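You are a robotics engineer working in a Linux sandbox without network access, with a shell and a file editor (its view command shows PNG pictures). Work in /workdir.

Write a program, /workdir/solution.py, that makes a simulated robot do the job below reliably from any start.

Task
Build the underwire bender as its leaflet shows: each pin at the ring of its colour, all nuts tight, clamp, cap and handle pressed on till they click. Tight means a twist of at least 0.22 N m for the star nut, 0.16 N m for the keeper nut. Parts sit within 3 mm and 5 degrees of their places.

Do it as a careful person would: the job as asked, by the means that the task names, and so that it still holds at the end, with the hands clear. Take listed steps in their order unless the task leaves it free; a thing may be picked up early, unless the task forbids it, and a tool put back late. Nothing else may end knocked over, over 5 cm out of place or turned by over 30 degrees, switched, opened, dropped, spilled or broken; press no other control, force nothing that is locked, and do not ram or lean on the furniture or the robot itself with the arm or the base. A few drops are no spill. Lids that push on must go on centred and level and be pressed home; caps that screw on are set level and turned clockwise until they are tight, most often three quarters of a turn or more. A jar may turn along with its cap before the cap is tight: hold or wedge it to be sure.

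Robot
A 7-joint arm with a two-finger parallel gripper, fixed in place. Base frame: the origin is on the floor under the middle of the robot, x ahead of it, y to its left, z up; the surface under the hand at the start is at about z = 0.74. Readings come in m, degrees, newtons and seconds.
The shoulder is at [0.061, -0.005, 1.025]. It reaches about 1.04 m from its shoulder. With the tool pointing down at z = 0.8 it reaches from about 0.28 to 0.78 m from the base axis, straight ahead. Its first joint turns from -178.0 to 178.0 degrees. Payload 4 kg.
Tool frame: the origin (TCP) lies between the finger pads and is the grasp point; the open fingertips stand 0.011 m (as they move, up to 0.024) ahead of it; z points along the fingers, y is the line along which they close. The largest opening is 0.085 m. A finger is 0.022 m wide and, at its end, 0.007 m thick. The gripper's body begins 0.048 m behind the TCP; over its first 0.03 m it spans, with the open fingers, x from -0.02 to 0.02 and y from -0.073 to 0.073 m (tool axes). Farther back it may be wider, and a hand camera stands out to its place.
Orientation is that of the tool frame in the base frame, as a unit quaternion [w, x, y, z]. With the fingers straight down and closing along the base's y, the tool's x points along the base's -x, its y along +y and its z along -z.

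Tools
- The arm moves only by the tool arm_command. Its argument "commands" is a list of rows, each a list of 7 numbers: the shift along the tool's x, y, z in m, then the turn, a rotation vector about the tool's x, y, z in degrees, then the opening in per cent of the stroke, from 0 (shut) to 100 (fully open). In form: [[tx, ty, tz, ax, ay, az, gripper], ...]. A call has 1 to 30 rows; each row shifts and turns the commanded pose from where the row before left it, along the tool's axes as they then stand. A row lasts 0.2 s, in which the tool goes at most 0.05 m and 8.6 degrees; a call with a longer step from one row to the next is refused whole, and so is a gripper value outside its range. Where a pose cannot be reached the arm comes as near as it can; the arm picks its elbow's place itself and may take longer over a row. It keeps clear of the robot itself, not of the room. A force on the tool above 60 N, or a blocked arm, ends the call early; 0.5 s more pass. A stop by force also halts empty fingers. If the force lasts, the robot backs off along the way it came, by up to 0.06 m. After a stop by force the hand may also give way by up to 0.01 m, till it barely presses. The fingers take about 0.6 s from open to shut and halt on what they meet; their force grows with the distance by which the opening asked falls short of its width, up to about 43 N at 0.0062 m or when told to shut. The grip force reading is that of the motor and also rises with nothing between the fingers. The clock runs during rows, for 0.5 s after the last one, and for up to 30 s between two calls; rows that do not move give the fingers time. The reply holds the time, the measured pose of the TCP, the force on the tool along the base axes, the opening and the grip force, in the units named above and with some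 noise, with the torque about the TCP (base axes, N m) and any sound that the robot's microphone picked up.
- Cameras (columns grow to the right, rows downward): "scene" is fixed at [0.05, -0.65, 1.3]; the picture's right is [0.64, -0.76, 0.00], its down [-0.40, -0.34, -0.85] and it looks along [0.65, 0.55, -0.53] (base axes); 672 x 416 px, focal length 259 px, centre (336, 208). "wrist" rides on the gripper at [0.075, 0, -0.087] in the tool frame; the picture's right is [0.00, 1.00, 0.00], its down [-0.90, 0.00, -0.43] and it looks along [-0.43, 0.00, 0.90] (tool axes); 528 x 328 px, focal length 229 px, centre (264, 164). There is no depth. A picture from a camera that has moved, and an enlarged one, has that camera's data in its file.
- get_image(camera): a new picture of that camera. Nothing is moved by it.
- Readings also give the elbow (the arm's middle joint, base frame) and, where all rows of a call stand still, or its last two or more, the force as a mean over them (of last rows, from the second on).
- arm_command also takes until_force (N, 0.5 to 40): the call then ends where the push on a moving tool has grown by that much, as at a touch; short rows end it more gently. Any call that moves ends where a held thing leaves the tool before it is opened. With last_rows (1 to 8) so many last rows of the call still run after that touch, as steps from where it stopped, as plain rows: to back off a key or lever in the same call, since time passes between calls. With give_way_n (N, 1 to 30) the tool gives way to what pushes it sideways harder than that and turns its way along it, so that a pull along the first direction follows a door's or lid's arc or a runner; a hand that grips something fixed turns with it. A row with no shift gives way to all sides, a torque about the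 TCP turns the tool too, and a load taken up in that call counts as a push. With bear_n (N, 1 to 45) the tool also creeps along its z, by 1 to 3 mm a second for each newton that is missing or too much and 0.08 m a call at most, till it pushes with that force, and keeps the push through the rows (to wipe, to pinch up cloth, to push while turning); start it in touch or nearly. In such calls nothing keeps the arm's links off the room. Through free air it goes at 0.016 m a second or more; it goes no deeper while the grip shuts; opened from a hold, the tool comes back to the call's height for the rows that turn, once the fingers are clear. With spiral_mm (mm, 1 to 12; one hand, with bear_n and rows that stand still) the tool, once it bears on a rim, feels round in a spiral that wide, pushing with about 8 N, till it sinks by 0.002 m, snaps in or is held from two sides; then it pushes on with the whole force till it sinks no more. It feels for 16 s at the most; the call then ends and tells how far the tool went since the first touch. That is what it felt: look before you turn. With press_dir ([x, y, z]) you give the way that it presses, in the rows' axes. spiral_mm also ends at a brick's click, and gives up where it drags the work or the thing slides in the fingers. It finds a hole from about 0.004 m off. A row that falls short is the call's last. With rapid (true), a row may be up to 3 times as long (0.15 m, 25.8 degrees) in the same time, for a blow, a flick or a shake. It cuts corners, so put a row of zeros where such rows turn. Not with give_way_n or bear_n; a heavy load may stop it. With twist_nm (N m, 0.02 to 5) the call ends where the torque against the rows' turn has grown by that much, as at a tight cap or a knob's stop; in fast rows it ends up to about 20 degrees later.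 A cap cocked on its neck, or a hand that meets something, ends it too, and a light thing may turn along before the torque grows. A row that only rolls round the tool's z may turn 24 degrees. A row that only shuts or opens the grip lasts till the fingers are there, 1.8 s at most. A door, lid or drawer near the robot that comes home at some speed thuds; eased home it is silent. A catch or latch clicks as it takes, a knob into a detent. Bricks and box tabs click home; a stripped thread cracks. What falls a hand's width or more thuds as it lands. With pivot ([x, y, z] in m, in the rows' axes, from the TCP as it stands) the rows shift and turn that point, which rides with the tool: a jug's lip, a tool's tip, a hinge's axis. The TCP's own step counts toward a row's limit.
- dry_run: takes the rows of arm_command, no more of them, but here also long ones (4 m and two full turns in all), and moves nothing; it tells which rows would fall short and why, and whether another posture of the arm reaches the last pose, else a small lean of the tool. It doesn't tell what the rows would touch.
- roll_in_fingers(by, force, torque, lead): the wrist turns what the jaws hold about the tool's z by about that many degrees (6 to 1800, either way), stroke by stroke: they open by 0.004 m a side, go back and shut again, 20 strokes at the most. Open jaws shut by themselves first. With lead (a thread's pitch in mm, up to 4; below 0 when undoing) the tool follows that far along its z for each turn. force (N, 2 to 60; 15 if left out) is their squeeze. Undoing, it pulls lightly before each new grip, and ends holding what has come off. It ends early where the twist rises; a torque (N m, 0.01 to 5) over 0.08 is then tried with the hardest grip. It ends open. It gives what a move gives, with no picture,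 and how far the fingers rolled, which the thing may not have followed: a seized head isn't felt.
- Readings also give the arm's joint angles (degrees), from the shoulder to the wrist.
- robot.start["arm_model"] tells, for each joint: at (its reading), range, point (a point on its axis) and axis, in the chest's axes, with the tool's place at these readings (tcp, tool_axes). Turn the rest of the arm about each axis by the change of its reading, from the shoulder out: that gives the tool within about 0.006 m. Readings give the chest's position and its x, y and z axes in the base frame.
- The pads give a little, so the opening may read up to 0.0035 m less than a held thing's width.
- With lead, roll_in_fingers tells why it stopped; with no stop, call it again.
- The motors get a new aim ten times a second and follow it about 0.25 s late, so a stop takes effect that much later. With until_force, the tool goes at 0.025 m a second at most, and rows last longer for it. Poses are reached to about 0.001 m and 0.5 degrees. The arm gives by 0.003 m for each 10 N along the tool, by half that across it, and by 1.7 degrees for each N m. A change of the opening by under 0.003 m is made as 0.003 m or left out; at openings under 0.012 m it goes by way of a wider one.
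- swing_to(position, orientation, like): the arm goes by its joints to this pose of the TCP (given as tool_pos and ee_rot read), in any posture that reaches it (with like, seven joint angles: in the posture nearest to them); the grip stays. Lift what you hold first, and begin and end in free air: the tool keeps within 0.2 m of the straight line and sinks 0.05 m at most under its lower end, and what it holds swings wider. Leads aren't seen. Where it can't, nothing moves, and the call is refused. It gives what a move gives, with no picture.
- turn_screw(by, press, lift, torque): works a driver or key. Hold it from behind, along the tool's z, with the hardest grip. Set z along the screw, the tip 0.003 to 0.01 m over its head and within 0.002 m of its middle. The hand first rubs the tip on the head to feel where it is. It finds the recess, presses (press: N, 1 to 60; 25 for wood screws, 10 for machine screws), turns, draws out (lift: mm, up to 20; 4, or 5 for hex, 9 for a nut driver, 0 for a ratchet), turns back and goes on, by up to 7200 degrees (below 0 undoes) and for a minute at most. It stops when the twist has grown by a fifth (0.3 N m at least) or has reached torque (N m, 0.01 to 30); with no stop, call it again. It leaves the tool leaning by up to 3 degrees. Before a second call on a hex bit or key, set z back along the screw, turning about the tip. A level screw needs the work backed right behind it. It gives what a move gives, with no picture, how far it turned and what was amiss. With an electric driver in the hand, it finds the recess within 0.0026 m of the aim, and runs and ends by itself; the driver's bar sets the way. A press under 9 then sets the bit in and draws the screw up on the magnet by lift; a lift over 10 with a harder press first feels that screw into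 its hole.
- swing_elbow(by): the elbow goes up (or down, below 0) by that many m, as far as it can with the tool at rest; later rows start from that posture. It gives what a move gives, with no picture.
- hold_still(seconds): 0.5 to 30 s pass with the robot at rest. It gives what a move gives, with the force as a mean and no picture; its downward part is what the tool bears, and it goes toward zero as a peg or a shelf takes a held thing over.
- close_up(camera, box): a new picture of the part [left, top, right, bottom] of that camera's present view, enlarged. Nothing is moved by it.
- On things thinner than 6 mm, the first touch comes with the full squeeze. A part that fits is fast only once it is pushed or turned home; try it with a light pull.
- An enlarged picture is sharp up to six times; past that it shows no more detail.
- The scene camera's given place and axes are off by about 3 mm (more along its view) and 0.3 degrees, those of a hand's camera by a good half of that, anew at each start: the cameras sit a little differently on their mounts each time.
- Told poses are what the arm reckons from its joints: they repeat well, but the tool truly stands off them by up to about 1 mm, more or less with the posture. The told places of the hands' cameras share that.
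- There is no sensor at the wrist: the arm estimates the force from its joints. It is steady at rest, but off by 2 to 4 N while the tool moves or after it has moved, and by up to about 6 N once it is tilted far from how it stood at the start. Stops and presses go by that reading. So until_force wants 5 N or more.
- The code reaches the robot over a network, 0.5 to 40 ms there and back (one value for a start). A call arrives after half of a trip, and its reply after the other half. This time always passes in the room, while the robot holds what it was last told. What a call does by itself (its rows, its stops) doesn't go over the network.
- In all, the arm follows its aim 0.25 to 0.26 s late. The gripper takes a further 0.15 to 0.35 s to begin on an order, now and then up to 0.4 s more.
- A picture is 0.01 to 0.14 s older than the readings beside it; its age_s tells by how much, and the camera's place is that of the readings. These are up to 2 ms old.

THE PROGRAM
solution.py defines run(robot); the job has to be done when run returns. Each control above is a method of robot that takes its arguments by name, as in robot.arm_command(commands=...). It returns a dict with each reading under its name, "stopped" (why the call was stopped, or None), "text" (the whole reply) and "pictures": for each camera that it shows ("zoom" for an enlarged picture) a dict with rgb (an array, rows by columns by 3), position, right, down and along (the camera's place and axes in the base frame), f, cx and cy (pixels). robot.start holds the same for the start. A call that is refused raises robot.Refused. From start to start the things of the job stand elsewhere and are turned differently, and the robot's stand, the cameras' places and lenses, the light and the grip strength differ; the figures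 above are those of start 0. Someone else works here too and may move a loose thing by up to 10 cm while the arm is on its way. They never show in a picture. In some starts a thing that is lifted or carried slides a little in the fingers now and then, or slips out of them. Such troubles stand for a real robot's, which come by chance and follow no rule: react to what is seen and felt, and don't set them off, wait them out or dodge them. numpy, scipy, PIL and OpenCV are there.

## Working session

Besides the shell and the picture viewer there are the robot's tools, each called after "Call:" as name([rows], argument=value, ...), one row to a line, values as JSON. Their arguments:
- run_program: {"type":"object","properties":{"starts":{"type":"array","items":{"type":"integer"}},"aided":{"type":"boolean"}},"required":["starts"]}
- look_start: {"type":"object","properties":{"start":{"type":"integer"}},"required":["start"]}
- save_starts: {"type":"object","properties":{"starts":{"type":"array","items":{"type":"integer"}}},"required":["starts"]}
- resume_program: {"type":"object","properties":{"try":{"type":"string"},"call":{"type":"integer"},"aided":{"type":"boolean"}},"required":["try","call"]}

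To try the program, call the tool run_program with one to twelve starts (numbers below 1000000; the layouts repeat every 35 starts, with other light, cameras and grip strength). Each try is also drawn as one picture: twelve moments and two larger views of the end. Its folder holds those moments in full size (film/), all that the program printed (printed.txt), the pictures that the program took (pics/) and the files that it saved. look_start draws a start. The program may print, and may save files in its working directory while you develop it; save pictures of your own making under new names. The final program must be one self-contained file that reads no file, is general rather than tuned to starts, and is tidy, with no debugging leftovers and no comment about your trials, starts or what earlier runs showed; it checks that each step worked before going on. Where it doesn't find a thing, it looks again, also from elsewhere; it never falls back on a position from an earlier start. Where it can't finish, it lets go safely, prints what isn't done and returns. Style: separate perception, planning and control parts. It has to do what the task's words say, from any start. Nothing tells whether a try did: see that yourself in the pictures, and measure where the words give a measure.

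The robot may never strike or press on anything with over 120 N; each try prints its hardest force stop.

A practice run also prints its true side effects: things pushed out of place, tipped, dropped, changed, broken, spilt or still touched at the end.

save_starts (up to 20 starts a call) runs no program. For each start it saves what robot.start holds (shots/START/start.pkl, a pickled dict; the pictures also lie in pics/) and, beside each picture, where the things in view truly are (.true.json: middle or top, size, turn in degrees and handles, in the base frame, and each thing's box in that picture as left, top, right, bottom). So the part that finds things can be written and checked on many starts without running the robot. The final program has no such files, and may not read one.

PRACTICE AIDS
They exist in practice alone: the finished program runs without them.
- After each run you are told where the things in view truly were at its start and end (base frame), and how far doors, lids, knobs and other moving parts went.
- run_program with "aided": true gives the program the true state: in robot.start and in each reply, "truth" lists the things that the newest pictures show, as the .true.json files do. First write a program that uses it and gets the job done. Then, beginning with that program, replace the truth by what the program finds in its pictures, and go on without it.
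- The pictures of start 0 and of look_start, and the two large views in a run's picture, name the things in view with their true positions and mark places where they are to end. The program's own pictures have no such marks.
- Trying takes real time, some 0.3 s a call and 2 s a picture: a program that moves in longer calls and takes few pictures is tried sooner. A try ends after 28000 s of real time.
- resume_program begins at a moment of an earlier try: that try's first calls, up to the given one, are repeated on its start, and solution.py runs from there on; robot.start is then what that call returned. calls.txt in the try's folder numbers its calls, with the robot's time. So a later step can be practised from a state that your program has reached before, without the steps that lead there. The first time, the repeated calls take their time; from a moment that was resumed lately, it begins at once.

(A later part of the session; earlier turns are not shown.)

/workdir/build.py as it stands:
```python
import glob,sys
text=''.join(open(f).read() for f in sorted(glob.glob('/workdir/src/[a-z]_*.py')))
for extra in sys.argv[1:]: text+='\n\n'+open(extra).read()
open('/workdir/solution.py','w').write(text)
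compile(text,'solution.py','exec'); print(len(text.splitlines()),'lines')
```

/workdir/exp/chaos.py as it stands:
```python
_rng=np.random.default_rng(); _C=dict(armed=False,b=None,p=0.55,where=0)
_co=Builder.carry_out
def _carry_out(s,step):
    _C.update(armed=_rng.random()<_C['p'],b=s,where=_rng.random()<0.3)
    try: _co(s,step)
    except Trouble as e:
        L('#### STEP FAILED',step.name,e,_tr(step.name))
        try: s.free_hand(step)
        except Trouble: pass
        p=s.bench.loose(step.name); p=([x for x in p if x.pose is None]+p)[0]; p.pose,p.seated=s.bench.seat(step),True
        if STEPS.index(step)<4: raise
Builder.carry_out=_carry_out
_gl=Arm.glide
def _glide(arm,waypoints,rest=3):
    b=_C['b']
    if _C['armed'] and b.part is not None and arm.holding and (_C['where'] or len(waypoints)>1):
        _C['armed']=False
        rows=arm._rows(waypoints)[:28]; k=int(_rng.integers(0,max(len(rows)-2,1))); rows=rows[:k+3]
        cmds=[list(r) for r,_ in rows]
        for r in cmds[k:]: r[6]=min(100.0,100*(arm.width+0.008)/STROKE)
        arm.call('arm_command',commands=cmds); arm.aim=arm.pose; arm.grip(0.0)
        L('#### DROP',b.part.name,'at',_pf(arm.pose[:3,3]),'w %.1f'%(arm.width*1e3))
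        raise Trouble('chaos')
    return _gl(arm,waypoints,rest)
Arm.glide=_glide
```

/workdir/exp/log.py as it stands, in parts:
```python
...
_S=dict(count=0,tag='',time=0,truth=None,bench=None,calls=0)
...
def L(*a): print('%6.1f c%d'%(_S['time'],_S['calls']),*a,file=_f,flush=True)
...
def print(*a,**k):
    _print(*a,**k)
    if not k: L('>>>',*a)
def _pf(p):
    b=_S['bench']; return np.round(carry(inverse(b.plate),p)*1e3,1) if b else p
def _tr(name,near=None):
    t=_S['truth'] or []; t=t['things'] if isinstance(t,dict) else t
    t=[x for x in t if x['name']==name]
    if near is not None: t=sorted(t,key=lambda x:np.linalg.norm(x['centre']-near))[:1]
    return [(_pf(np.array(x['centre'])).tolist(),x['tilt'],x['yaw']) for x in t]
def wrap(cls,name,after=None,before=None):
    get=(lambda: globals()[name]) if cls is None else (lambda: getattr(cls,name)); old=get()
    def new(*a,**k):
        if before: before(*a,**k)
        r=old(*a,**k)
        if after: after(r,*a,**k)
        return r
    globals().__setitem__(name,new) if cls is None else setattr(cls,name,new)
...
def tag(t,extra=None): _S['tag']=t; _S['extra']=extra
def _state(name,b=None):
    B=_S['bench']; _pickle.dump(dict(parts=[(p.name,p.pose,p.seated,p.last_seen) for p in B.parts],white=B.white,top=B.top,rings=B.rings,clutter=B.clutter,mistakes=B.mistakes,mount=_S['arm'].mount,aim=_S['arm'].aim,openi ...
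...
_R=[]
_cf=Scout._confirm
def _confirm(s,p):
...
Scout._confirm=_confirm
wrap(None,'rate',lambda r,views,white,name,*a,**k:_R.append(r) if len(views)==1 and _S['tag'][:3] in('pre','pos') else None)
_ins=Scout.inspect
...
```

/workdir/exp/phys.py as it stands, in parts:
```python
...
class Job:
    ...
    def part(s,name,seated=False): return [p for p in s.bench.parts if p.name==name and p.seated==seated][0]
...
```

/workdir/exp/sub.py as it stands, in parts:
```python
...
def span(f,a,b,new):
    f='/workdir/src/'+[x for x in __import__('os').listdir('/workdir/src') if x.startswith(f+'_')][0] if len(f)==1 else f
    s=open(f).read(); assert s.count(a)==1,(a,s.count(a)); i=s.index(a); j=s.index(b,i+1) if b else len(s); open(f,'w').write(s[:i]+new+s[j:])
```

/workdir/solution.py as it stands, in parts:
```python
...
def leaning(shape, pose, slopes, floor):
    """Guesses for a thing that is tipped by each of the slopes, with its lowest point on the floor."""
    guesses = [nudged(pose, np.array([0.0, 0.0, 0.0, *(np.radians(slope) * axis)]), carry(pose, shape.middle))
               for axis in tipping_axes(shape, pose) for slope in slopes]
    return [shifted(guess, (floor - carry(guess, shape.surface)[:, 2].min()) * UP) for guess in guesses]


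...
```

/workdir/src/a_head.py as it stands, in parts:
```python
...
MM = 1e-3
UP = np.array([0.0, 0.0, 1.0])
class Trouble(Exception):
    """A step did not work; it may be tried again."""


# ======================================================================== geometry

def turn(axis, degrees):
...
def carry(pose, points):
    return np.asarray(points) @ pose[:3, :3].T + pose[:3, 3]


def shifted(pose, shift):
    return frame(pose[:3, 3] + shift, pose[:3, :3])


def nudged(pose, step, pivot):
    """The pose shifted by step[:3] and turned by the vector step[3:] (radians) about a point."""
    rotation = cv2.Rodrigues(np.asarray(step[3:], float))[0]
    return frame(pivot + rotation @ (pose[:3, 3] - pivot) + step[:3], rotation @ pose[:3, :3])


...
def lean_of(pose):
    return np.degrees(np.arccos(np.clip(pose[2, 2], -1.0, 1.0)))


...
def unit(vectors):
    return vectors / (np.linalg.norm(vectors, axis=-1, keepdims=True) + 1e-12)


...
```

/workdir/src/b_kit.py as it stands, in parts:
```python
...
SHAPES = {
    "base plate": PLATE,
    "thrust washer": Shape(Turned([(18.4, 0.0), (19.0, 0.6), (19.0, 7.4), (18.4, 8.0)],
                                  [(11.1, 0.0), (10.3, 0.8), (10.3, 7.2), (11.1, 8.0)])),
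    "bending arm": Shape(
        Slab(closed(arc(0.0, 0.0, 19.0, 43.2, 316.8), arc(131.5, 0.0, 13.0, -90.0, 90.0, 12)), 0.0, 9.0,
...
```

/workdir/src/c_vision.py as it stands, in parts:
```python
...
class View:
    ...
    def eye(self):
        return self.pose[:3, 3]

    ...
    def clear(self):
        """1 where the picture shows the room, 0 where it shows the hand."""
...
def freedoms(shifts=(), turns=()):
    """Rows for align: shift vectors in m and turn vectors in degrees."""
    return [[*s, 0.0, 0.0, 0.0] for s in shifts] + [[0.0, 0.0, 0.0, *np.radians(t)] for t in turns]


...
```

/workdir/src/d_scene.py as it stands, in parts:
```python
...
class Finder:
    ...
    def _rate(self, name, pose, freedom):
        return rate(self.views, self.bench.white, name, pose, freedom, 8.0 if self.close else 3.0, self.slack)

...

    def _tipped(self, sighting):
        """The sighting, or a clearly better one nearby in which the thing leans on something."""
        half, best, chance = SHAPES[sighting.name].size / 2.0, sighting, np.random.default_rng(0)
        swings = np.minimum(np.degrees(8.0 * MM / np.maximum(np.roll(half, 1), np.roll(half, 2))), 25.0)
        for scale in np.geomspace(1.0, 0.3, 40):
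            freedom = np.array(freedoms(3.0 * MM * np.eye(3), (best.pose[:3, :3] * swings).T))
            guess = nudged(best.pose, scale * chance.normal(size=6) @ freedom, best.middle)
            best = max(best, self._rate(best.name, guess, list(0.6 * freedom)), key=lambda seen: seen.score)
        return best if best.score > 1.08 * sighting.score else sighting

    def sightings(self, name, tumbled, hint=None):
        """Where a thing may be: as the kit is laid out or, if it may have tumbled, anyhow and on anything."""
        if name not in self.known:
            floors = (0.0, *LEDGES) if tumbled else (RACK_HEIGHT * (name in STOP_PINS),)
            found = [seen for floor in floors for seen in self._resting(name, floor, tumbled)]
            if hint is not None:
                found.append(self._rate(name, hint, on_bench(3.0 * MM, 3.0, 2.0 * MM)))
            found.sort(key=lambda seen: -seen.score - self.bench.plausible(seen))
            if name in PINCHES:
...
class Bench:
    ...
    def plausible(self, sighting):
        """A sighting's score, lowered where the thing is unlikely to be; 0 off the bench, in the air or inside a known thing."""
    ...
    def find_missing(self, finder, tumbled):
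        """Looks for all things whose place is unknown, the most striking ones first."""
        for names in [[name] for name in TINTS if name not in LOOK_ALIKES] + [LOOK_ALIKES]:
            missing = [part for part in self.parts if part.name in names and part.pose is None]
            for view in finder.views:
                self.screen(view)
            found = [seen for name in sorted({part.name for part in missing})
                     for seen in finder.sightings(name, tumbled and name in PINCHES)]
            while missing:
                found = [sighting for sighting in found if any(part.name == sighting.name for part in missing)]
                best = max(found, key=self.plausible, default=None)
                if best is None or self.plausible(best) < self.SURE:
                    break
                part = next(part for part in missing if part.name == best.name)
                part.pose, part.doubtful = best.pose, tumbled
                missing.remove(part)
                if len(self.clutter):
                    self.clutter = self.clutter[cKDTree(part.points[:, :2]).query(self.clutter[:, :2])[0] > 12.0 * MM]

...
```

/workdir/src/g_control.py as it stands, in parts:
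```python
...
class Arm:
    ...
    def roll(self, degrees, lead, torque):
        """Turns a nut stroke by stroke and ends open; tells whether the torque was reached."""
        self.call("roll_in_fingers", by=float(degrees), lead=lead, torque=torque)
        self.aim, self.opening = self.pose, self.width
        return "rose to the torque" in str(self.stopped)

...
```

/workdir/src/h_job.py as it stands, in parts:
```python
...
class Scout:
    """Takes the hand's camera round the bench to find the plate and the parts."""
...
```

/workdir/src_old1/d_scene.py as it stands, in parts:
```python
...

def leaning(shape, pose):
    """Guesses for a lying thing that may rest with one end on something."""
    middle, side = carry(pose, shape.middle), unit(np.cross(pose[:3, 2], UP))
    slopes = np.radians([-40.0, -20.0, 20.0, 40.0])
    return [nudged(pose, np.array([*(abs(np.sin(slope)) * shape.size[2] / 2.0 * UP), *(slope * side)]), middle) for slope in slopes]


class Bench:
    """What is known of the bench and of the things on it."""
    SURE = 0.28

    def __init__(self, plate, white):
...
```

```bash
cd /workdir && cat src/h_job.py
```

```text
# ======================================================================== the job

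class Scout:
    """Takes the hand's camera round the bench to find the plate and the parts."""
    SURVEY = ((0.0, -0.02), (0.12, -0.15), (0.36, -0.15), (0.24, -0.02), (0.36, 0.11), (0.12, 0.11),
              (-0.12, 0.11), (-0.36, 0.11), (-0.24, -0.02), (-0.36, -0.15), (-0.12, -0.15))
    AROUND = ((0.0, 0.0), (0.09, -0.06), (0.09, 0.08), (-0.09, 0.08), (-0.09, -0.06))
    WHOLE = np.array([(-0.54, -0.27), (0.52, 0.32)])
    CLOSE_SCORE, EXAMINED_SCORE = 0.36, 0.4

    def __init__(self, arm):
        self.arm, self.searches = arm, 0
        self.bench = Bench(self._find_plate())
        self.planner = Planner(arm.reach, self.bench)

    def _find_plate(self):
        bearing = self.arm.reach.bearing(self.arm.pose[:3, 3])
        for swerve in (0.0, -30.0, 30.0, -60.0, 60.0):
            self.arm.stand_by(bearing + swerve, BENCH_HEIGHT)
            support, plate = find_plate(self.arm.look(), BENCH_HEIGHT)
            if support > 0.62:
                return plate
        raise Trouble("the base plate is not in sight")

    def _look_from(self, tools, point=None, span=None):
        views, self.arm.opening = [], STROKE
        for tool in tools:
            try:
                self.arm.glide(self.planner.route(self.arm.aim, tool, hand_boxes(STROKE)))
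                views.append(self.arm.look(point, span))
                self.arm.ease_posture(self.bench.origin)
            except Trouble:
                self.arm.stand_by(self.arm.reach.bearing(self.bench.plate[:3, 3]), self.bench.z)
        if not views:
            raise Trouble("the camera cannot be brought there")
        return views

    def _look_at(self, spots, height):
        return self._look_from([tool for x, y in spots
                                for tool in self.planner.viewpoints(carry(self.bench.origin, (x, y, 0.0)), height, 1)])

    def survey(self):
        """Maps the bench, and learns from the plate how the camera sits on the hand."""
        arm, bench = self.arm, self.bench
        views = self._look_at(self.SURVEY, 0.30)
        bench.base.pose = align(views, PLATE, bench.plate, on_bench(3.0 * MM, 1.0, 3.0 * MM))
        above = carry(bench.plate, (-0.02, -0.03, 0.12))
        tools = [frame(above, tool_rotation(arm.reach.bearing(above) + swerve)) for swerve in (-120, -40, 40, 120)]
        close = self._look_from([tool for tool in tools if arm.reach.slack([tool])[0] > 0.0])
        bench.base.pose, arm.mount = calibrate(views + close, bench.plate)
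        bench.white = bench_colour(views, bench.plate)
        bench.find_rings(views + close)
        finder = Finder(views, bench, *self.WHOLE)
        bench.top = finder.bench_top()
        bench.find_missing(finder, tumbled=False)
        bench.clutter = finder.clutter()

    def search(self, part):
        """Looks for a lost part round the place where it was last seen, then all over the bench; each time from other places."""
        bench, offset = self.bench, 0.035 * turn("z", 137.0 * self.searches)[0, :2] * bool(self.searches)
        areas = [(self.SURVEY + offset, 0.27, *self.WHOLE)]
        if part.last_seen is not None:
            centre = carry(inverse(bench.origin), part.last_seen)[:2]
            spots = np.clip(centre + offset + self.AROUND, (-0.42, -0.2), (0.4, 0.16))
            areas.insert(0, (spots, 0.22, centre - 0.17, centre + 0.17))
        self.searches += 1
        for spots, height, low, high in areas:
            views = self._look_at(spots, height)
            bench.recheck(views)
            finder = Finder(views, bench, low, high)
            for _ in range(3):
                bench.find_missing(finder, tumbled=True)
                if part.pose is None:
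                    break
                finder.rule_out(part.name, part.middle)
                with contextlib.suppress(Trouble):
                    return self.examine(part)
        raise Trouble("it is nowhere in sight")

    def examine(self, part):
        """Makes out from close by and from several sides how a part lies, and whether it is the part at all."""
        bench, guess, reach = self.bench, Sighting(0.0, part.name, part.pose), 0.5 * part.shape.size.max() + 0.025
        try:
            views = self._look_from(self.planner.viewpoints(part.middle, 0.13 + reach, 3), part.middle, 2.0 * reach)
        finally:
            part.pose = None
        centre = carry(inverse(bench.origin), guess.middle)[:2]
        finder = Finder([bench.screen(view) for view in views], bench, centre - reach, centre + reach, close=True)
        seen = max(finder.sightings(part.name, True, guess.pose), key=bench.plausible)
        if bench.plausible(seen) == 0.0 or seen.score < self.EXAMINED_SCORE:
            bench.mistakes.append((part.name, guess.middle))
            raise Trouble("it is not where it was seen")
        part.pose, part.last_seen, part.doubtful = seen.pose, seen.middle, False

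    def _close_look(self, part, pose, margin):
        view = self.arm.look(carry(pose, part.shape.middle), 1.15 * part.shape.size.max() + margin)
        return self.bench.screen(view, part)

    def inspect(self, part):
        """Makes sure from close by that a loose part is where it is thought to be, and refines its pose."""
        seen = refine(self._close_look(part, part.pose, 0.03), self.bench.white, part.name, part.pose)
        if seen.score < self.CLOSE_SCORE:
            part.last_seen, part.pose = part.middle, None
            raise Trouble("it is not where it was seen")
        part.pose = seen.pose
        part.last_seen = part.middle

    def sight_hold(self, part, hold):
        """How a part sits in the fingers."""
        view = self.arm.look(carry(self.arm.pose @ hold, part.shape.middle), 1.1 * part.shape.size.max() + 0.02)
        hold, support = fit_hold(view, part.shape, hold)
        if support < 0.42:
            raise Trouble("it has shifted in the fingers")
        return hold

    def sight_seat(self, step, part, hold):
        """Where a step's part has to enter and where it has to end, as the camera sees it from this posture."""
        bench, view = self.bench, self.arm.look()

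        def refit(thing, guess, freedom, pivot):
            bench.screen(view, thing).screens.append((part.shape, view.tool @ hold))
            pose = align([view], thing.shape, guess, freedom, 4.0, pivot)
            if edge_support([view], thing.shape, pose) < 0.45:
                raise Trouble(f"the {thing.name} is not where it should be")
            return pose

        offset = refit(bench.base, bench.plate, on_bench(MM, 0.2, 0.5 * MM), bench.seat(step)[:3, 3]) @ inverse(bench.plate)
        if step.carrier or step.through:
            other = bench.seated(step.carrier or step.through)
            guess = offset @ other.pose
            other.pose = inverse(offset) @ refit(other, guess, on_bench(0.5 * MM, 1.5, 0.3 * MM), guess[:3, 3])
        seat = offset @ bench.seat(step)
        if not step.through:
            return seat[:3, 3], seat
        return np.append(carry(offset @ other.pose, np.array(step.seat) * MM)[:2], seat[2, 3]), seat

    def find_on_peg(self, part, step):
        """Looks for a part on the line of its seat, and tells whether it is there."""
        seat = self.bench.seat(step)
        view = self._close_look(part, seat, 0.05)
        freedom = on_bench(0.5 * MM, float(not part.is_round), MM)
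        found = [rate([view], self.bench.white, part.name, shifted(seat, height * MM * UP), freedom, 4.0, CLOSE_SLACK)
                 for height in np.arange(0.0, step.entry + 2.0, 3.0)]
        least = max(self.CLOSE_SCORE, 0.9 * max(seen.score for seen in found))
        part.pose = next((seen.pose for seen in found if seen.score >= least), None)
        part.last_seen = seat[:3, 3]
        return part.pose is not None


class Builder:
    """Carries out the leaflet's steps, checking each and trying again after a mishap."""
    ATTEMPTS = 16
    MOST_LEAN = {"loose": 45.0, "press": 10.0, "screw": 0.0}
    LIFT, LOOK_GAP = 26.0 * MM, 22.0 * MM
    TOUCH, MOST_PUSH = 8.0, 51.0

    def __init__(self, arm, scout):
        self.arm, self.scout, self.bench, self.planner = arm, scout, scout.bench, scout.planner
        self.part = self.move = None
        self.stagings = self.clicks = 0

    def carry_out(self, step):
        self.stagings, self.clicks = 0, self.arm.clicks
        for _ in range(self.ATTEMPTS):
            try:
                self.free_hand(step)
                if self._attempt(step):
                    return
            except Trouble as trouble:
                print(f"{step.name}: {trouble}; trying again")
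        raise Trouble(f"the {step.name} could not be fitted")

    def _attempt(self, step):
        """One go at a step; False where it only got the part into a better position."""
        part = next((part for part in self.bench.loose(step.name) if self._is_started(part, step)), None)
        tight = False
        if part is None:
            part, move, direct = self._choose(step)
            self._take(part, move)
            if not direct:
                self._set_down()
                return False
            self._insert(step)
            tight = step.fit == "screw" and self._tighten(step)
            self._let_go(step)
        elif step.fit == "screw":
            self._grasp(part, self._move_to_seat(part, step))
            tight = self._tighten(step)
            self._let_go(step)
        if step.fit == "press" and self.arm.clicks == self.clicks:
            self._press(part, step)
        if self._height(part, step) > 2.5 * MM or (step.fit == "screw" and not tight):
            raise Trouble("it is not home yet")
        part.seated = True
        if part.is_round:
            part.pose = self.bench.seat(step)
        return True

    def _height(self, part, step):
        """How far a part stands over its seat; infinite unless it is on the seat's line."""
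        if part.pose is None:
            return np.inf
        offset = inverse(self.bench.seat(step)) @ part.pose
        askew = lean_of(offset) > 5.0 or (not part.is_round and abs(yaw_of(offset)) > 4.0)
        return np.inf if askew or np.linalg.norm(offset[:2, 3]) > 2.5 * MM else offset[2, 3]

    def _is_started(self, part, step):
        """Whether a part is already so far on its peg that it need not be taken off again."""
        return self._height(part, step) < (2.5 if step.fit == "loose" else step.entry / 2.0) * MM

    def _move_to_seat(self, part, step):
        rise, most_lean = step.entry * MM + self.LOOK_GAP, self.MOST_LEAN[step.fit]
        return self.planner.move(part, partial(self.planner.seating, part, self.bench.seat(step), rise, most_lean))

    def _choose(self, step):
        """The part to take next and a move for it, and whether that move ends on the step's seat."""
        bench, planner = self.bench, self.planner
        if all(part.pose is None for part in bench.loose(step.name)):
            self.scout.search(bench.loose(step.name)[0])
        parts = [part for part in bench.loose(step.name) if part.pose is not None]
        for part in parts:
            if part.doubtful:
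                self.scout.examine(part)

        def hindering(points, within):
            return [part for _, part in planner.neighbours(points, within) if part not in parts][:2]

        options = [(planner.shut_in(step), False), (parts, True)]
        if self.stagings >= 3:
            options.append((hindering(bench.seat(step)[None, :3, 3], 0.09), False))
        for candidates, direct in options + [(parts, False), (hindering(parts[0].points, 0.035), False)]:
            moves = [(part, self._move_to_seat(part, step) if direct else planner.staging(part)) for part in candidates]
            moves = [(part, move, direct) for part, move in moves if move is not None]
            if moves:
                self.stagings += not direct
                return min(moves, key=lambda choice: choice[1].cost)
        parts[0].last_seen, parts[0].pose = parts[0].middle, None
        raise Trouble("the fingers cannot get at it")

    def _travel(self, goal):
        arm = self.arm
        boxes = hand_boxes(arm.width, arm.opening)
        if self.part is not None:
            boxes = np.vstack([hand_boxes(arm.width), load_box(self.part.shape, self.move.hold)])
        arm.glide(self.planner.route(arm.aim, goal, boxes, low=self.part is not None))

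    def _grasp(self, part, move):
        arm, before = self.arm, part.pose
        if move is None:
            raise Trouble("the fingers cannot get at it")
        arm.opening = move.opening
        self._travel(shifted(move.pick, HOVER * UP))
        self.scout.inspect(part)
        if np.any(np.greater(gap_between(before, part.pose), (6.0 * MM, 6.0))):
            raise Trouble("it has shifted")
        pick = part.pose @ inverse(before) @ move.pick
        arm.glide([shifted(pick, (HOVER - 5.0 * MM) * UP)], rest=0)
        if all(arm.feel_down(pick[2, 3], self.TOUCH) > 2.0 * MM for _ in range(2)):
            part.pose = None
            arm.glide([shifted(pick, HOVER * UP)], rest=0)
            raise Trouble("the fingers met something on the way down")
        arm.grip(0.0)
        if not -4.5 * MM < arm.width - move.pinch.width * MM < 2.5 * MM:
            part.pose = None
            arm.grip(move.opening)
            arm.rise(HOVER)
            raise Trouble("the fingers did not close on it")
        goal = move.place @ move.hold
        move.hold = squared_up(inverse(arm.pose) @ part.pose, move.pinch)
        move.place = goal @ inverse(move.hold)
        self.part, self.move, part.pose = part, move, None

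    def _take(self, part, move):
        self._grasp(part, move)
        self.arm.rise(self.LIFT)

    def _carry(self, rise):
        """Brings the held part over its goal, and plans anew if it has slid in the fingers."""
        arm, part, move = self.arm, self.part, self.move
        for _ in range(3):
            if move.place is None:
                move.place = move.placing(move.pinch, move.hold)[1]
            if move.place is None:
                raise Trouble("it cannot be set down as it is held")
            self._travel(shifted(move.place, rise * UP))
            if not arm.holding:
                raise Trouble("it has slipped out")
            goal, before = move.place @ move.hold, move.hold
            move.hold = self.scout.sight_hold(part, before)
            slide = np.linalg.norm(carry(move.hold, part.shape.middle) - carry(before, part.shape.middle))
            move.place = goal @ inverse(move.hold) if slide < 2.5 * MM and gap_between(before, move.hold)[1] < 4.0 else None
            if move.place is not None:
                return
        raise Trouble("it keeps sliding in the fingers")

    def _set_down(self):
        arm, part, move = self.arm, self.part, self.move
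        self._carry(0.03)
        arm.glide([shifted(move.place, 8.0 * MM * UP)], rest=0)
        arm.feel_down(move.place[2, 3] - 1.5 * MM, 6.0)
        self._open()
        part.pose = settled(part.shape, move.place @ move.hold, self.bench.z)
        part.doubtful = part.pose[2, 2] < 0.9 or lean_of(move.place @ move.hold) > 6.0
        arm.rise(HOVER)

    def _open(self):
        self.arm.grip(max(self.move.opening, self.arm.width + 2.0 * MM))
        self.part.last_seen = carry(self.arm.pose @ self.move.hold, self.part.shape.middle)
        self.part = self.move = None

    def _insert(self, step):
        """Lowers the held part on to its peg or into its hole."""
        arm, part, move = self.arm, self.part, self.move
        rise = step.entry * MM + self.LOOK_GAP
        for _ in range(3):
            self._carry(rise)
            entry, seat = self.scout.sight_seat(step, part, move.hold)
            if part.is_round:
                seat = seat @ flat(0.0, 0.0, 0.0, yaw_of(inverse(seat) @ move.place @ move.hold))
            move.place = seat @ inverse(move.hold)
            if step.fit == "screw":
                if np.linalg.norm(move.hold[:2, 3]) > 1.8 * MM or lean_of(move.hold) < 176.5:
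                    raise Trouble("it is not in line with the hand")
                rotation = tool_rotation(tool_angles(move.place)[0])
                move.place = frame(seat[:3, 3] - rotation @ move.hold[:3, 3], rotation)
            if self._lower(step, seat[:3, 3] - entry):
                return
            arm.glide([shifted(arm.aim, (move.place[2, 3] + rise - arm.aim[2, 3]) * UP)], rest=0)
        raise Trouble("it does not go on")

    def _lower(self, step, sidestep):
        """Goes down by feel, with a sidestep once the tip is through a hole; tells whether the part got far enough."""
        arm, home = self.arm, self.move.place[2, 3]
        ready = shifted(self.move.place, (step.entry + 3.0) * MM * UP - sidestep)
        arm.glide([ready])
        arm.trim(ready)

        def sink(height, leeway):
            if arm.feel_down(home + height, self.TOUCH) > leeway and arm.holding:
                arm.spiral(3.0 * MM)
                arm.feel_down(home + height, self.TOUCH)
            if not arm.holding:
                raise Trouble("it has slipped out")
            return arm.pose[2, 3] - home - height < leeway

        if step.through:
            if not sink((step.entry - 12.0) * MM, 3.0 * MM):
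                return False
            arm.trim(self.move.place)
        return sink(-MM, {"loose": 3.0, "press": step.entry / 2.0, "screw": step.entry + 3.0}[step.fit] * MM)

    def _tighten(self, step):
        """Screws the nut between the fingers down; tells whether the twist has risen well over the least asked for."""
        arm, lowest = self.arm, self.move.place[2, 3] - 5.0 * MM
        for _ in range(8):
            turns = (arm.pose[2, 3] - lowest) / (step.lead * MM)
            stiff = arm.roll(np.clip(360.0 * turns, 90.0, 1800.0), step.lead, 1.5 * step.twist)
            if (stiff or turns < 0.5) and arm.wring(1.15 * step.twist, 2.3 * step.twist):
                return True
            if turns < 0.5:
                break
        return False

    def _let_go(self, step):
        """Opens the fingers, draws back and looks whether the part has stayed on."""
        arm, part = self.arm, self.part
        self._open()
        arm.rise(step.entry * MM + 0.035)
        if step.fit == "screw":
            arm.unwind()
        if not self.scout.find_on_peg(part, step):
            raise Trouble("it has not stayed on")

    def _press(self, part, step):
        """Pushes a part home with the shut fingertips."""
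        arm, tool = self.arm, self.planner.pressing(part)
        if tool is None or not self._is_started(part, step):
            raise Trouble("it cannot be pressed as it stands")
        arm.grip(0.0)
        self._travel(shifted(tool, 12.0 * MM * UP))
        arm.feel_down(tool[2, 3] - 4.0 * MM, 6.0)
        arm.push_till_click(self.MOST_PUSH)
        arm.rise(0.04)
        arm.grip(0.05)
        if not self.scout.find_on_peg(part, step) or arm.clicks == self.clicks:
            raise Trouble("it has not clicked")

    def free_hand(self, step):
        """Sets down or looks after whatever a mishap has left in the fingers, and eases the arm's posture."""
        arm, part, move = self.arm, self.part, self.move
        for placing in self.planner.parkings(part, arm.pose[:3, 3], part.name not in PINS) if part is not None else []:
            if self.part is not None and arm.holding:
                move.placing, move.place = placing, None
                with contextlib.suppress(Trouble):
                    self._set_down()
        if self.part is not None and arm.holding:
            self._lay_aside()
        if self.part is not None:
            self._open()
            arm.rise(HOVER)
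            if np.linalg.norm((part.last_seen - self.bench.seat(step)[:3, 3])[:2]) < 0.02:
                self.scout.find_on_peg(part, step)
        arm.ease_posture(self.bench.origin)

    def _lay_aside(self):
        """Lowers the hand over a free place till whatever it holds touches the bench."""
        arm = self.arm
        for _, spot in self.planner.spots(self.part, arm.pose[:3, 3])[:1]:
            self._travel(frame(spot + 0.09 * UP, tool_rotation(arm.reach.bearing(spot))))
        arm.feel_down(self.bench.z, 6.0)


def run(robot):
    arm, builder, done = Arm(robot), None, 0
    try:
        scout = Scout(arm)
        scout.survey()
        builder = Builder(arm, scout)
        for step in STEPS:
            builder.carry_out(step)
            done += 1
        print("The bender is built.")
    except Trouble as trouble:
        print(f"Giving up: {trouble}. Not done: {', '.join(step.name for step in STEPS[done:])}.")
    try:
        if builder is not None:
            builder.free_hand(STEPS[min(done, len(STEPS) - 1)])
        arm.opening = STROKE
        arm.rise(0.08)
    except Trouble as trouble:
        print(f"The hand could not be drawn back further: {trouble}.")
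```

```bash
cd /workdir && grep -n "tipped\|def refine\|def _lean\|slope" src_bak_028/d_scene.py | head -20; sed -n '/^class Finder/,/def bench_top/p' src_bak_028/d_scene.py; cat exp/inv.py exp/inv2.py exp/sub.py; cat lg
```

```text
80:def leaning(shape, pose, slopes, floor):
81:    """Guesses for a thing that is tipped by each of the slopes, with its lowest point on the floor."""
82:    guesses = [nudged(pose, np.array([0.0, 0.0, 0.0, *(np.radians(slope) * axis)]), carry(pose, shape.middle))
83:               for axis in tipping_axes(shape, pose) for slope in slopes]
119:def refine(view, white, name, pose):
120:    """A resting part's pose from a close picture; it may have rolled a little, point the other way or have tipped over."""
195:                found.append(self._tipped(max(tippable, key=lambda seen: seen.score + self.bench.plausible(seen)), floor))
203:    def _tipped(self, sighting, floor):
206:        for slopes in ((-40.0, -25.0, -12.0, 12.0, 25.0, 40.0), (-8.0, 0.0, 8.0)):
208:                     for guess in leaning(shape, best.pose, slopes, self.bench.z + floor)]
class Finder:
    """Looks for things of known shape and colour in a few views of a patch of the bench."""

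    def __init__(self, views, bench, low, high):
        self.views, self.bench = views, bench
        self.charts = [Chart(bench.origin, low, high, cell) for cell in (1.5 * MM, 3.0 * MM)]
        self.tints = [tint_of(view.smooth, bench.white) for view in views]
        self.known = {}

    def colour(self, chart, test, level):
        """From 0 to 1 for each cell: whether all views pass a test of their tints at that height."""
        layers = (chart.lay(view, np.log1p(8.0 * test(tints)), level) for view, tints in zip(self.views, self.tints))
        return np.expm1(chart.merge(self.views, layers, level, 0.001)) / 8.0

    def _guesses(self, name, rest, floor, count):
        """Poses at which the outline and the colour of a thing seen from above match best."""
        shape, rest = SHAPES[name], shifted(rest, floor * UP)
        chart = self.charts[int(shape.size.max() > 0.06)]
        ground = PLATE_THICKNESS if floor in LEDGES else floor
        room = np.abs(self.bench.floors(chart) - ground) < MM
        if not room.any():
            return []
        chart = chart.around(room, 0.03) if floor else chart
        points, tangents = plan_outline(shape, rest, chart.cell / 2.0)
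        level, body = points[:, 2].mean(), carry(rest, shape.spots)
        grain = chart.grain(self.views, level)
        colour = self.colour(chart, lambda tints: likeness(tints, TINTS[name]), level - 2.0 * MM)
        turns = 1 if shape.is_round and abs(rest[2, 2]) > 0.9 else int(4.5 * np.abs(points[:, :2]).max() / chart.cell)
        best, yaws = np.zeros(chart.size[::-1], np.float32), np.zeros(chart.size[::-1], np.float32)
        for yaw in np.arange(turns) * 360.0 / turns:
            rotation = turn("z", yaw)
            score = 0.1 + answer(grain, stencil(points @ rotation.T, tangents @ rotation.T, chart.cell))
            score *= 0.05 + np.maximum(cv2.filter2D(colour, -1, footprint(body @ rotation.T, chart.cell)), 0.0)
            yaws[score > best] = yaw
            best = np.maximum(best, score)
        best *= ndimage.binary_dilation(np.abs(self.bench.floors(chart) - ground) < MM, iterations=2)
        return [frame(chart.points(cell), chart.origin[:3, :3] @ turn("z", yaws[cell[::-1]])) @ rest
                for cell in peaks(best, count, 5)]

    def sightings(self, name, floor, tumbled):
        """Where a thing may be resting at that height over the bench."""
        if (name, floor) not in self.known:
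            shape = SHAPES[name]
            count = 3 if floor in LEDGES[1:] else 12 if name in LOOK_ALIKES + ("leaflet",) else 5
            guesses = [guess for rest in attitudes(name, tumbled) for guess in self._guesses(name, rest, floor, count)]
            guesses += [nudged(guess, np.array([0.0, 0.0, 0.0, 0.0, 0.0, np.pi]), carry(guess, shape.middle))
                        for guess in guesses if abs(guess[2, 2]) < 0.3 and name not in REVERSIBLE]
            rise = freedoms([3.0 * MM * UP] * (floor in LEDGES[1:]))
            found = [rate(self.views, self.bench.white, name, guess, resting_freedom(shape, guess, 3.0 * MM) + rise)
                     for guess in guesses]
            tippable = [seen for seen in found if abs(seen.pose[2, 2]) < 0.3 or tumbled and shape.size[0] > 2.0 * shape.size[2]]
            if tippable and name in PINCHES:
                found.append(self._tipped(max(tippable, key=lambda seen: seen.score + self.bench.plausible(seen)), floor))
            self.known[name, floor] = found
        return self.known[name, floor]

    def rule_out(self, name, place):
        for found in self.known.values():
            found[:] = [seen for seen in found if seen.name != name or np.linalg.norm(seen.middle - place) > 8.0 * MM]

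    def _tipped(self, sighting, floor):
        """The sighting, or a better one in which the thing rests with one side on something."""
        shape, best = SHAPES[sighting.name], sighting
        for slopes in ((-40.0, -25.0, -12.0, 12.0, 25.0, 40.0), (-8.0, 0.0, 8.0)):
            found = [rate(self.views, self.bench.white, best.name, guess, tipping_freedom(shape, guess))
                     for guess in leaning(shape, best.pose, slopes, self.bench.z + floor)]
            best = max([best] + found, key=lambda seen: seen.score)
        return best if best.score > 1.08 * sighting.score else sighting

    def bench_top(self):
from dev import *
from lay import truth
runs=[r.split('/')[1] for r in sorted(glob.glob('runs/*/state_step00.pkl'))]
if len(sys.argv)>2: runs=[r for r in runs if any(a in r for a in sys.argv[2:])]
k=int(sys.argv[1])
for run in (runs[k::2] if k<2 else runs):
    b0,st=restore(run,'step00'); views=loads(run,'survey',st['mount'])[:11]; t0=time.time()
    b=Bench(b0.plate); b.white=b0.white; F=Finder(views,b,*Scout.WHOLE); b.top=F.bench_top()
    sc={}; old=b.plausible
    def pl(s):
        r=old(s); sc.setdefault(s.pose.tobytes(),r); return r
    b.plausible=pl; b.find_missing(F,False)
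    T={}
    for v in views:
        t=v.truth; t=(t['things'] if isinstance(t,dict) else t) or []
        for x in t: T[(x['name'],*np.round(x['centre'],2))]=x
    out=[]; low=[]
    for p in b.parts[1:]:
        if p.pose is None: out.append(p.name+' MISSING'); continue
        low.append((round(sc[p.pose.tobytes()],2),p.name))
        t=[x for x in T.values() if x['name']==p.name]
        if not t or p.name not in PINCHES or (p.name=='keeper nut' and len(t)<2): continue
        x=min(t,key=lambda x:np.linalg.norm(x['centre']-p.middle)); e=np.linalg.norm(x['centre']-p.middle)*1e3
        if e>2.5 or abs(x['tilt']-lean_of(p.pose))>3.5: out.append('%s %.1f mm lean %.0f/%.0f'%(p.name,e,lean_of(p.pose),x['tilt']))
    print(run,'%.0fs'%(time.time()-t0),out,[(float(a),n) for a,n in sorted(low)[:2]],flush=True)
from dev import *
run,name=sys.argv[1],sys.argv[2].replace('_',' ')
b0,st=restore(run,'step00'); views=loads(run,'survey',st['mount'])[:11]
b=Bench(b0.plate); b.white=b0.white; F=Finder(views,b,*Scout.WHOLE); b.top=F.bench_top()
b.find_missing(F,False)
print('found',[(pf(b,p.middle),round(lean_of(p.pose))) for p in b.loose(name) if p.pose is not None])
print('then ',[(pf(b,p.middle),round(lean_of(p.pose))) for p in b0.loose(name) if p.pose is not None])
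T={}
for v in views:
    t=v.truth; t=(t['things'] if isinstance(t,dict) else t) or []
    for x in t:
        if x['name']==name: T[tuple(np.round(x['centre'],2))]=x
print('true ',[(pf(b,np.array(x['centre'])),x['tilt']) for x in T.values()])
for p in b.loose(name): p.pose=None
for s in sorted(F.known[name,0.0],key=lambda s:-s.score)[:6]: print('%.2f %.2f'%(s.score,b.plausible(s)),pf(b,s.middle),round(lean_of(s.pose)))
def sub(f,a,b,n=1):
    f='/workdir/src/'+[x for x in __import__('os').listdir('/workdir/src') if x.startswith(f+'_')][0] if len(f)==1 else f
    s=open(f).read(); assert s.count(a)>=1,(f,a); assert n!=1 or s.count(a)==1,(f,a,s.count(a)); open(f,'w').write(s.replace(a,b))
def span(f,a,b,new):
    f='/workdir/src/'+[x for x in __import__('os').listdir('/workdir/src') if x.startswith(f+'_')][0] if len(f)==1 else f
    s=open(f).read(); assert s.count(a)==1,(a,s.count(a)); i=s.index(a); j=s.index(b,i+1) if b else len(s); open(f,'w').write(s[:i]+new+s[j:])
#!/bin/bash
grep -v "   view\|! get_image\|! close_up\|! swing_elbow" runs/$1/log.txt | cut -c1-${2:-230}
```

```bash
cd /workdir && sed -n 60,135p src_bak_028/d_scene.py; cat dev.py; cat exp/refind.py; ls runs
```

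```text
    return [frame(-(rotation @ shape.middle) + np.abs(rotation[2]) @ shape.size / 2.0 * UP, rotation) for rotation in rotations]


def resting_freedom(shape, pose, spread):
    """How a resting part's pose may differ from a guess: level things stay level, lying ones may lean."""
    if shape.is_round and abs(pose[2, 2]) > 0.9:
        return on_bench(spread, 0.0, 0.6 * MM)
    if shape.is_round:
        return on_bench(spread, 6.0, spread) + freedoms(turns=[8.0 * unit(np.cross(pose[:3, 2], UP))])
    return on_bench(spread, 4.0, 0.6 * MM)


def tipping_axes(shape, pose):
    return [unit(np.cross(pose[:3, 2], UP))] if shape.is_round and abs(pose[2, 2]) < 0.5 else [pose[:3, 0], pose[:3, 1]]


def tipping_freedom(shape, pose):
    return on_bench(4.0 * MM, 6.0, 4.0 * MM) + freedoms(turns=[8.0 * axis for axis in tipping_axes(shape, pose)])


def leaning(shape, pose, slopes, floor):
    """Guesses for a thing that is tipped by each of the slopes, with its lowest point on the floor."""
    guesses = [nudged(pose, np.array([0.0, 0.0, 0.0, *(np.radians(slope) * axis)]), carry(pose, shape.middle))
               for axis in tipping_axes(shape, pose) for slope in slopes]
    return [shifted(guess, (floor - carry(guess, shape.surface)[:, 2].min()) * UP) for guess in guesses]


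def plan_outline(shape, rest, step):
    """Points and tangents of the edges that a resting thing shows from above, at their commonest height."""
    points, tangents = shape.edges(carry(inverse(rest), 10.0 * UP), step)
    points, tangents = carry(rest, points), tangents @ rest[:3, :3].T
    beside = cKDTree(points[:, :2]).query_ball_point(points[:, :2], 1.5 * MM + step)
    topmost = np.array([points[others, 2].max() for others in beside]) < points[:, 2] + 3.0 * MM
    near = (np.abs(points[:, 2, None] - points[:, 2]) < 3.0 * MM) & topmost & (points[:, 2] < 0.1)
    main = near[near.sum(1).argmax()]
    return points[main], tangents[main]


@dataclass(eq=False)
class Sighting:
    score: float
    name: str
    pose: np.ndarray

    @property
    def middle(self):
        return carry(self.pose, SHAPES[self.name].middle)


def rate(views, white, name, pose, freedom=None, reach=3.0, slack=1.0):
    """A guess fitted to the pictures and rated by its edges and its colour."""
    shape = SHAPES[name]
    views = [view for view in views if view.shows(carry(pose, shape.spots[:20])).any()]
    if not views:
        return Sighting(0.0, name, pose)
    pose = align(views, shape, pose, freedom or resting_freedom(shape, pose, 3.0 * MM), reach)
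    return Sighting(edge_support(views, shape, pose) * colour_support(views, white, name, pose, slack) ** 0.5, name, pose)


def refine(view, white, name, pose):
    """A resting part's pose from a close picture; it may have rolled a little, point the other way or have tipped over."""
    shape = SHAPES[name]
    lying = shape.is_round and abs(pose[2, 2]) < 0.9
    ends = (0.0, 180.0) if lying and name not in REVERSIBLE else (0.0,)

    def best(poses, shifts, yaws):
        guesses = [nudged(pose, np.array([x, y, 0.0, 0.0, 0.0, np.radians(yaw)]), carry(pose, shape.middle))
                   for pose in poses for x in shifts for y in shifts for yaw in yaws]
        return max((rate([view], white, name, guess, on_bench(3.0 * MM, 3.0, 0.4 * MM), 10.0, CLOSE_SLACK) for guess in guesses),
                   key=lambda seen: seen.score)

    seen, shifts = best([pose], [0.0], ends), (-4.0 * MM, 0.0, 4.0 * MM)
    if seen.score < 0.6:
        yaws = [end + swerve for end in ends for swerve in ((-8.0, 0.0, 8.0) if lying else (0.0,))]
        seen = max(seen, best([pose], shifts, yaws), key=lambda seen: seen.score)
    if seen.score < 0.6 and shape.is_round and shape.size[2] < shape.size[0]:
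import glob, json, pickle, sys, time
from PIL import Image
def _load():
    return '\n'.join(open(f).read() for f in sorted(glob.glob('/workdir/src/[a-z]_*.py')))
exec(compile(_load(),'src','exec'),globals())
def pic(path):
    if path.endswith('.png'): path=path[:-4]
    d=json.load(open(path+'.json')); d['rgb']=np.array(Image.open(path+'.png').convert('RGB')); return d
def toolpose(d):
    q=d['ee_rot']; return frame(d['tool_pos'],Rotation.from_quat([*q[1:],q[0]]).as_matrix())
def draw(view,items,scale=1,crop=None):
    im=cv2.resize(view.rgb.astype(np.uint8),None,fx=scale,fy=scale,interpolation=cv2.INTER_CUBIC)
    for k,(shape,pose) in enumerate(items):
        p,t=visible_edges(view,shape,pose,5.0/scale)
        for u in view.project(carry(pose,p)):
            x,y=np.round((u+0.5)*scale-0.5).astype(int)
            im[max(y,0):y+1,max(x,0):x+1]=[(0,255,0),(255,0,255),(0,255,255)][k%3]
    return im
def sheet(ims,out,cols=3):
    h=max(i.shape[0] for i in ims); w=max(i.shape[1] for i in ims)
    W=np.zeros((h*((len(ims)+cols-1)//cols),w*cols,3),np.uint8)
    for k,i in enumerate(ims): W[(k//cols)*h:(k//cols)*h+i.shape[0],(k%cols)*w:(k%cols)*w+i.shape[1]]=i
    Image.fromarray(W).save(out)
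def ortho(view,pose,z,x0,x1,y0,y1,s,grid=10):
    xs=np.arange(x0,x1,1/s); ys=np.arange(y1,y0,-1/s)
    X,Y=np.meshgrid(xs,ys)
    P=carry(pose,np.dstack([X,Y,np.full_like(X,z)])*MM)
    im=sample(view.rgb,view.project(P)).clip(0,255).astype(np.uint8).copy()
    if grid:
        for x in range(int(np.ceil(x0/grid))*grid,int(x1),grid):
            c=int(round((x-x0)*s)); im[::4,c]=(0,255,255); cv2.putText(im,str(x),(c+1,10),0,0.35,(255,255,0))
        for y in range(int(np.ceil(y0/grid+1e-6))*grid,int(y1),grid):
            c=int(round((y1-y)*s)); im[c,::4]=(0,255,255); cv2.putText(im,str(y),(1,c-1),0,0.35,(255,255,0))
    return im
def raw_edges(shape,eye,step):
    found=[p for s in shape.solids for p in s.edges(eye,step)]
    return np.vstack([p for p,_ in found]),np.vstack([t for _,t in found])
def parfit(groups,build,P,sig,poses,psig=(1e-3,1e-3,1e-3,5e-3,5e-3,5e-3),widths=(6,4,3,2,1.5,1.2,1.2),common=(3e-3,3e-3,3e-3,0,0,0.03)):
    """groups: lists of views that share a pose; P params (mm); sig dict of free ones"""
    names=list(sig); P=dict(P); poses=list(poses); n=len(names); G=len(groups)
    spread=np.array([sig[k] for k in names]+list(psig)*G+[max(c,1e-9) for c in common]); moved=np.zeros(len(spread))
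    for w in widths:
        shape=build(P); alts=[build({**P,k:P[k]+1e-4}) for k in names]; M=[]
        for g,views in enumerate(groups):
            pose=poses[g]
            for v in views:
                eye=carry(inverse(pose),v.eye); step=3.01*v.pixel_size(carry(pose,shape.middle))
                p,t=raw_edges(shape,eye,step); ok=~shape.blocks(p,eye)&v.shows(carry(pose,p))
                if ok.sum()<5: continue
                W=carry(pose,p[ok]); px,nr=image_normals(v,W,t[ok]@pose[:3,:3].T)
                Jm=motion_jacobian(v,W,nr,pose[:3,3]); J=np.zeros((ok.sum(),len(spread)))
                J[:,n+6*g:n+6*g+6]=Jm; J[:,-6:]=Jm
                for i,a in enumerate(alts):
                    q,_=raw_edges(a,eye,step)
                    if q.shape==p.shape: J[:,i]=(((q-p)[ok]@pose[:3,:3].T)*Jm[:,:3]).sum(1)/1e-4
                M.append((J,*edge_peaks(v,px,nr,2.5*w+1)))
        st=settle(M,spread,moved,np.geomspace(w,max(w/1.5,0.8),5)); moved+=st
        for i,k in enumerate(names): P[k]+=st[i]
        poses=[nudged(poses[g],st[n+6*g:n+6*g+6]+st[-6:],poses[g][:3,3]) for g in range(G)]
    print({k:round(float(P[k]),2) for k in names})
    return P,poses

def view_of(d,mount=MOUNT): return View(d,toolpose(d),mount,d['grip_width'])

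def load(path,mount=None):
    d=pickle.load(open(path,'rb')); p=d['picture']
    p['rgb']=cv2.imdecode(np.frombuffer(p['rgb'],np.uint8),1)[...,::-1].copy()
    v=View(p,d['tool'],d['mount'] if mount is None else mount,d['opening']); v.truth=d['truth']; v.told=d['tool']; v.picture=p; v.path=path
    return v
def loads(run,tag='',mount=None): return [load(f,mount) for f in sorted(glob.glob(f'/workdir/runs/{run}/v*_{tag}*.pkl'))]
np.set_printoptions(precision=2,suppress=True,linewidth=200)

def restore(run,name):
    st=pickle.load(open(f'/workdir/runs/{run}/state_{name}.pkl','rb'))
    b=Bench(st['parts'][0][1])
    for p,(n,pose,seated,last) in zip(b.parts,st['parts']): p.pose,p.seated,p.last_seen=pose,seated,last
    b.white,b.top,b.rings,b.clutter=st['white'],st['top'],st['rings'],st['clutter']
    return b,st
def reach_of(start): return Reach(pickle.load(open(f'/workdir/shots/{start%35}/start.pkl','rb')))
def pf(b,p): return np.round(carry(inverse(b.plate),p)*1e3,1)
from dev import *
run,first=sys.argv[1],int(sys.argv[2]); count=int(sys.argv[3]); 
b,st=restore(run,sys.argv[5] if len(sys.argv)>5 else 'search%03d'%first); name=sys.argv[4].replace('_',' '); b.mistakes=st['mistakes']
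views=[load(f,st['mount']) for f in sorted(glob.glob(f'runs/{run}/v*.pkl')) if first<int(f.split('/')[-1][1:4])<=first+count]
part=[p for p in b.loose(name) if p.pose is None or len(b.loose(name))==1][0]; part.pose=None
t0=time.time(); b.recheck(views)
print('lost',[p.name for p in b.parts if p.pose is None])
c=carry(inverse(b.origin),part.last_seen)[:2] if len(views)<7 else None
F=Finder(views,b,c-0.17,c+0.17) if c is not None else Finder(views,b,*Scout.WHOLE)
b.find_missing(F,True); print('found',part.pose is not None and (pf(b,part.middle),round(lean_of(part.pose))))
part.pose=None
S=[(s,0) for s in F.known[name]]
for s,fl in sorted(S,key=lambda s:b.plausible(s[0]),reverse=True)[:4]: print('%.2f %.2f'%(s.score,b.plausible(s)),pf(b,s.middle),'lean %.0f'%lean_of(s.pose))
T={}
for v in views:
    t=v.truth; t=(t['things'] if isinstance(t,dict) else t) or []
    for x in t:
        if x['name']==name: T[tuple(np.round(x['centre'],2))]=x
print('true ',[(pf(b,np.array(x['centre'])),x['tilt']) for x in T.values()])
print('%.0f s'%(time.time()-t0))
002_start1
003_start0
005_start0
006_start0
007_start0
008_start0
009_start0
010_start0
010_start12
010_start7
011_start0
012_start0
013_start0
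014_start0
015_start0
016_start0
017_start0
018_start1
018_start10
018_start11
018_start13
018_start14
018_start2
018_start3
018_start4
018_start5
018_start6
018_start8
018_start9
019_start0
019_start12
019_start4
019_start7
020_start0
020_start19
020_start25
020_start7
021_start0
022_start0
023_start0
024_start0
025_start36
025_start37
025_start38
025_start39
025_start42
025_start47
025_start51
025_start54
026_start0
026_start2
027_start0
027_start2
028_start60
028_start61
028_start62
028_start63
028_start64
028_start65
028_start66
028_start67
```

```bash
cd /workdir && cat > exp/e1.py <<'EOF'
from exp.sub import *
span('d','    def _tipped(self, sighting):','    def sightings(','''    def _tipped(self, sighting):
        """The sighting, or a clearly better one nearby in which the thing leans on something."""
        shape, best, chance = SHAPES[sighting.name], sighting, np.random.default_rng(0)
        swings = np.minimum(np.degrees(16.0 * MM / np.maximum(np.roll(shape.size, 1), np.roll(shape.size, 2))), 25.0)

        def freedom(pose):
            return np.array(freedoms(3.0 * MM * np.eye(3), (pose[:3, :3] * swings).T))

        def better(guess):
            return max(best, self._rate(best.name, guess, list(0.7 * freedom(guess))), key=lambda seen: seen.score)

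        for guess in leaning(shape, sighting.pose):
            best = better(guess)
        for scale in np.geomspace(1.0, 0.3, 36):
            best = better(nudged(best.pose, scale * chance.normal(size=6) @ freedom(best.pose), best.middle))
        return best if best.score > 1.08 * sighting.score else sighting

''')
sub('d','''def plan_outline(shape, rest, step):''','''def leaning(shape, pose):
    """Poses in which a resting thing is raised at one side, with its lowest point as low as before."""
    lying = shape.is_round and abs(pose[2, 2]) < 0.5
    axes = [unit(np.cross(pose[:3, 2], UP))] if lying else [pose[:3, 0], pose[:3, 1]]
    floor = carry(pose, shape.surface)[:, 2].min()
    poses = [nudged(pose, np.array([0.0, 0.0, 0.0, *(slope * axis)]), carry(pose, shape.middle))
             for axis in axes for slope in np.radians([-40.0, -25.0, -12.0, 12.0, 25.0, 40.0])]
    return [shifted(tipped, (floor - carry(tipped, shape.surface)[:, 2].min()) * UP) for tipped in poses]


def plan_outline(shape, rest, step):''')
sub('d','''                part.pose, part.doubtful = best.pose, tumbled
''','''                part.pose, part.doubtful = best.pose, tumbled or 10.0 < abs(lean_of(best.pose) - 90.0) < 80.0
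''')
EOF
python3 -m exp.e1 && export OMP_NUM_THREADS=1 OPENBLAS_NUM_THREADS=1 && (python3 -m exp.inv 0 start7 start42 start19 start54 start51 & python3 -m exp.inv 1 start7 start42 start19 start54 start51; wait)
```

```text
020_start19 24s [] [(0.02, 'green stop pin'), (0.51, 'wire clamp')]
019_start7 24s ['black lock pin 1.3 mm lean 123/115'] [(0.01, 'green stop pin'), (0.5, 'roller cap')]
020_start7 23s [] [(0.01, 'green stop pin'), (0.51, 'keeper nut')]
025_start42 24s [] [(0.01, 'green stop pin'), (0.54, 'keeper nut')]
025_start51 22s ['black lock pin 633.8 mm lean 0/3'] [(0.01, 'green stop pin'), (0.35, 'black lock pin')]
025_start54 23s [] [(0.01, 'green stop pin'), (0.48, 'wire clamp')]
```

```bash
cd /workdir && python3 - <<'EOF'
s=open('exp/log.py').read()
a=s.index('_cf=Scout._confirm'); b=s.index("wrap(None,'rate'")
s=s[:a]+'''_ex=Scout.examine
_X=[]
wrap(Finder,'sightings',lambda r,f,*a,**k:_X.__setitem__(slice(None),[(x.score,f.bench.plausible(x),x) for x in r]) if f.close else None)
def _examine(s,p):
    before=_S['tag']; tag('exam '+p.name,p.pose); old=p.pose; _X.clear(); _state('exam%03d'%_S['count']); t0=_time.process_time()
    try: _ex(s,p)
    finally:
        tag(before); m=carry(old,p.shape.middle)
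        L('  examined',_S['count'],p.name,'guess',_pf(m),round(lean_of(old)),'->',['%.2f/%.2f %s %d'%(a,b,_pf(x.middle),lean_of(x.pose)) for a,b,x in sorted(_X,key=lambda t:-t[1])[:2]],'true',_tr(p.name,m),'cpu %.0f'%(_time.process_time()-t0))
Scout.examine=_examine
'''+s[b:]
open('exp/log.py','w').write(s)
EOF
grep -n "doubtful" exp/log.py dev.py; sed -n '/^def run/,$p' src/h_job.py
```

```text
def run(robot):
    arm, builder, done = Arm(robot), None, 0
    try:
        scout = Scout(arm)
        scout.survey()
        builder = Builder(arm, scout)
        for step in STEPS:
            builder.carry_out(step)
            done += 1
        print("The bender is built.")
    except Trouble as trouble:
        print(f"Giving up: {trouble}. Not done: {', '.join(step.name for step in STEPS[done:])}.")
    try:
        if builder is not None:
            builder.free_hand(STEPS[min(done, len(STEPS) - 1)])
        arm.opening = STROKE
        arm.rise(0.08)
    except Trouble as trouble:
        print(f"The hand could not be drawn back further: {trouble}.")
```

```bash
cd /workdir && cat > exp/e1.py <<'EOF'
from exp.sub import *
sub('a','''    """A step did not work; it may be tried again."""
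''','''    """A step did not work; it may be tried again."""


MISHAPS = (Trouble, ArithmeticError, LookupError, TypeError, ValueError, cv2.error)     # odd pictures may upset a fit
''')
sub('h','''            except Trouble as trouble:
                print(f"{step.name}: {trouble}; trying again")''','''            except MISHAPS as trouble:
                print(f"{step.name}: {trouble}; trying again")''')
sub('h','''    except Trouble as trouble:
        print(f"Giving up''','''    except MISHAPS as trouble:
        print(f"Giving up''')
sub('h','''    except Trouble as trouble:
        print(f"The hand could''','''    except MISHAPS as trouble:
        print(f"The hand could''')
EOF
python3 -m exp.e1 && cat >> exp/log.py <<'EOF'
def _guard(cls,name):
    old=getattr(cls,name)
    def new(*a,**k):
        try: return old(*a,**k)
        except Trouble: raise
        except Exception: L('#### EXC',_tb.format_exc()[-700:]); raise
    setattr(cls,name,new)
for _c,_n in((Builder,'_attempt'),(Builder,'free_hand'),(Scout,'survey')): _guard(_c,_n)
EOF
sed -i 's/p=0.55/p=0.45/' exp/chaos.py && python3 build.py exp/log.py exp/chaos.py
```

```text
2317 lines
```

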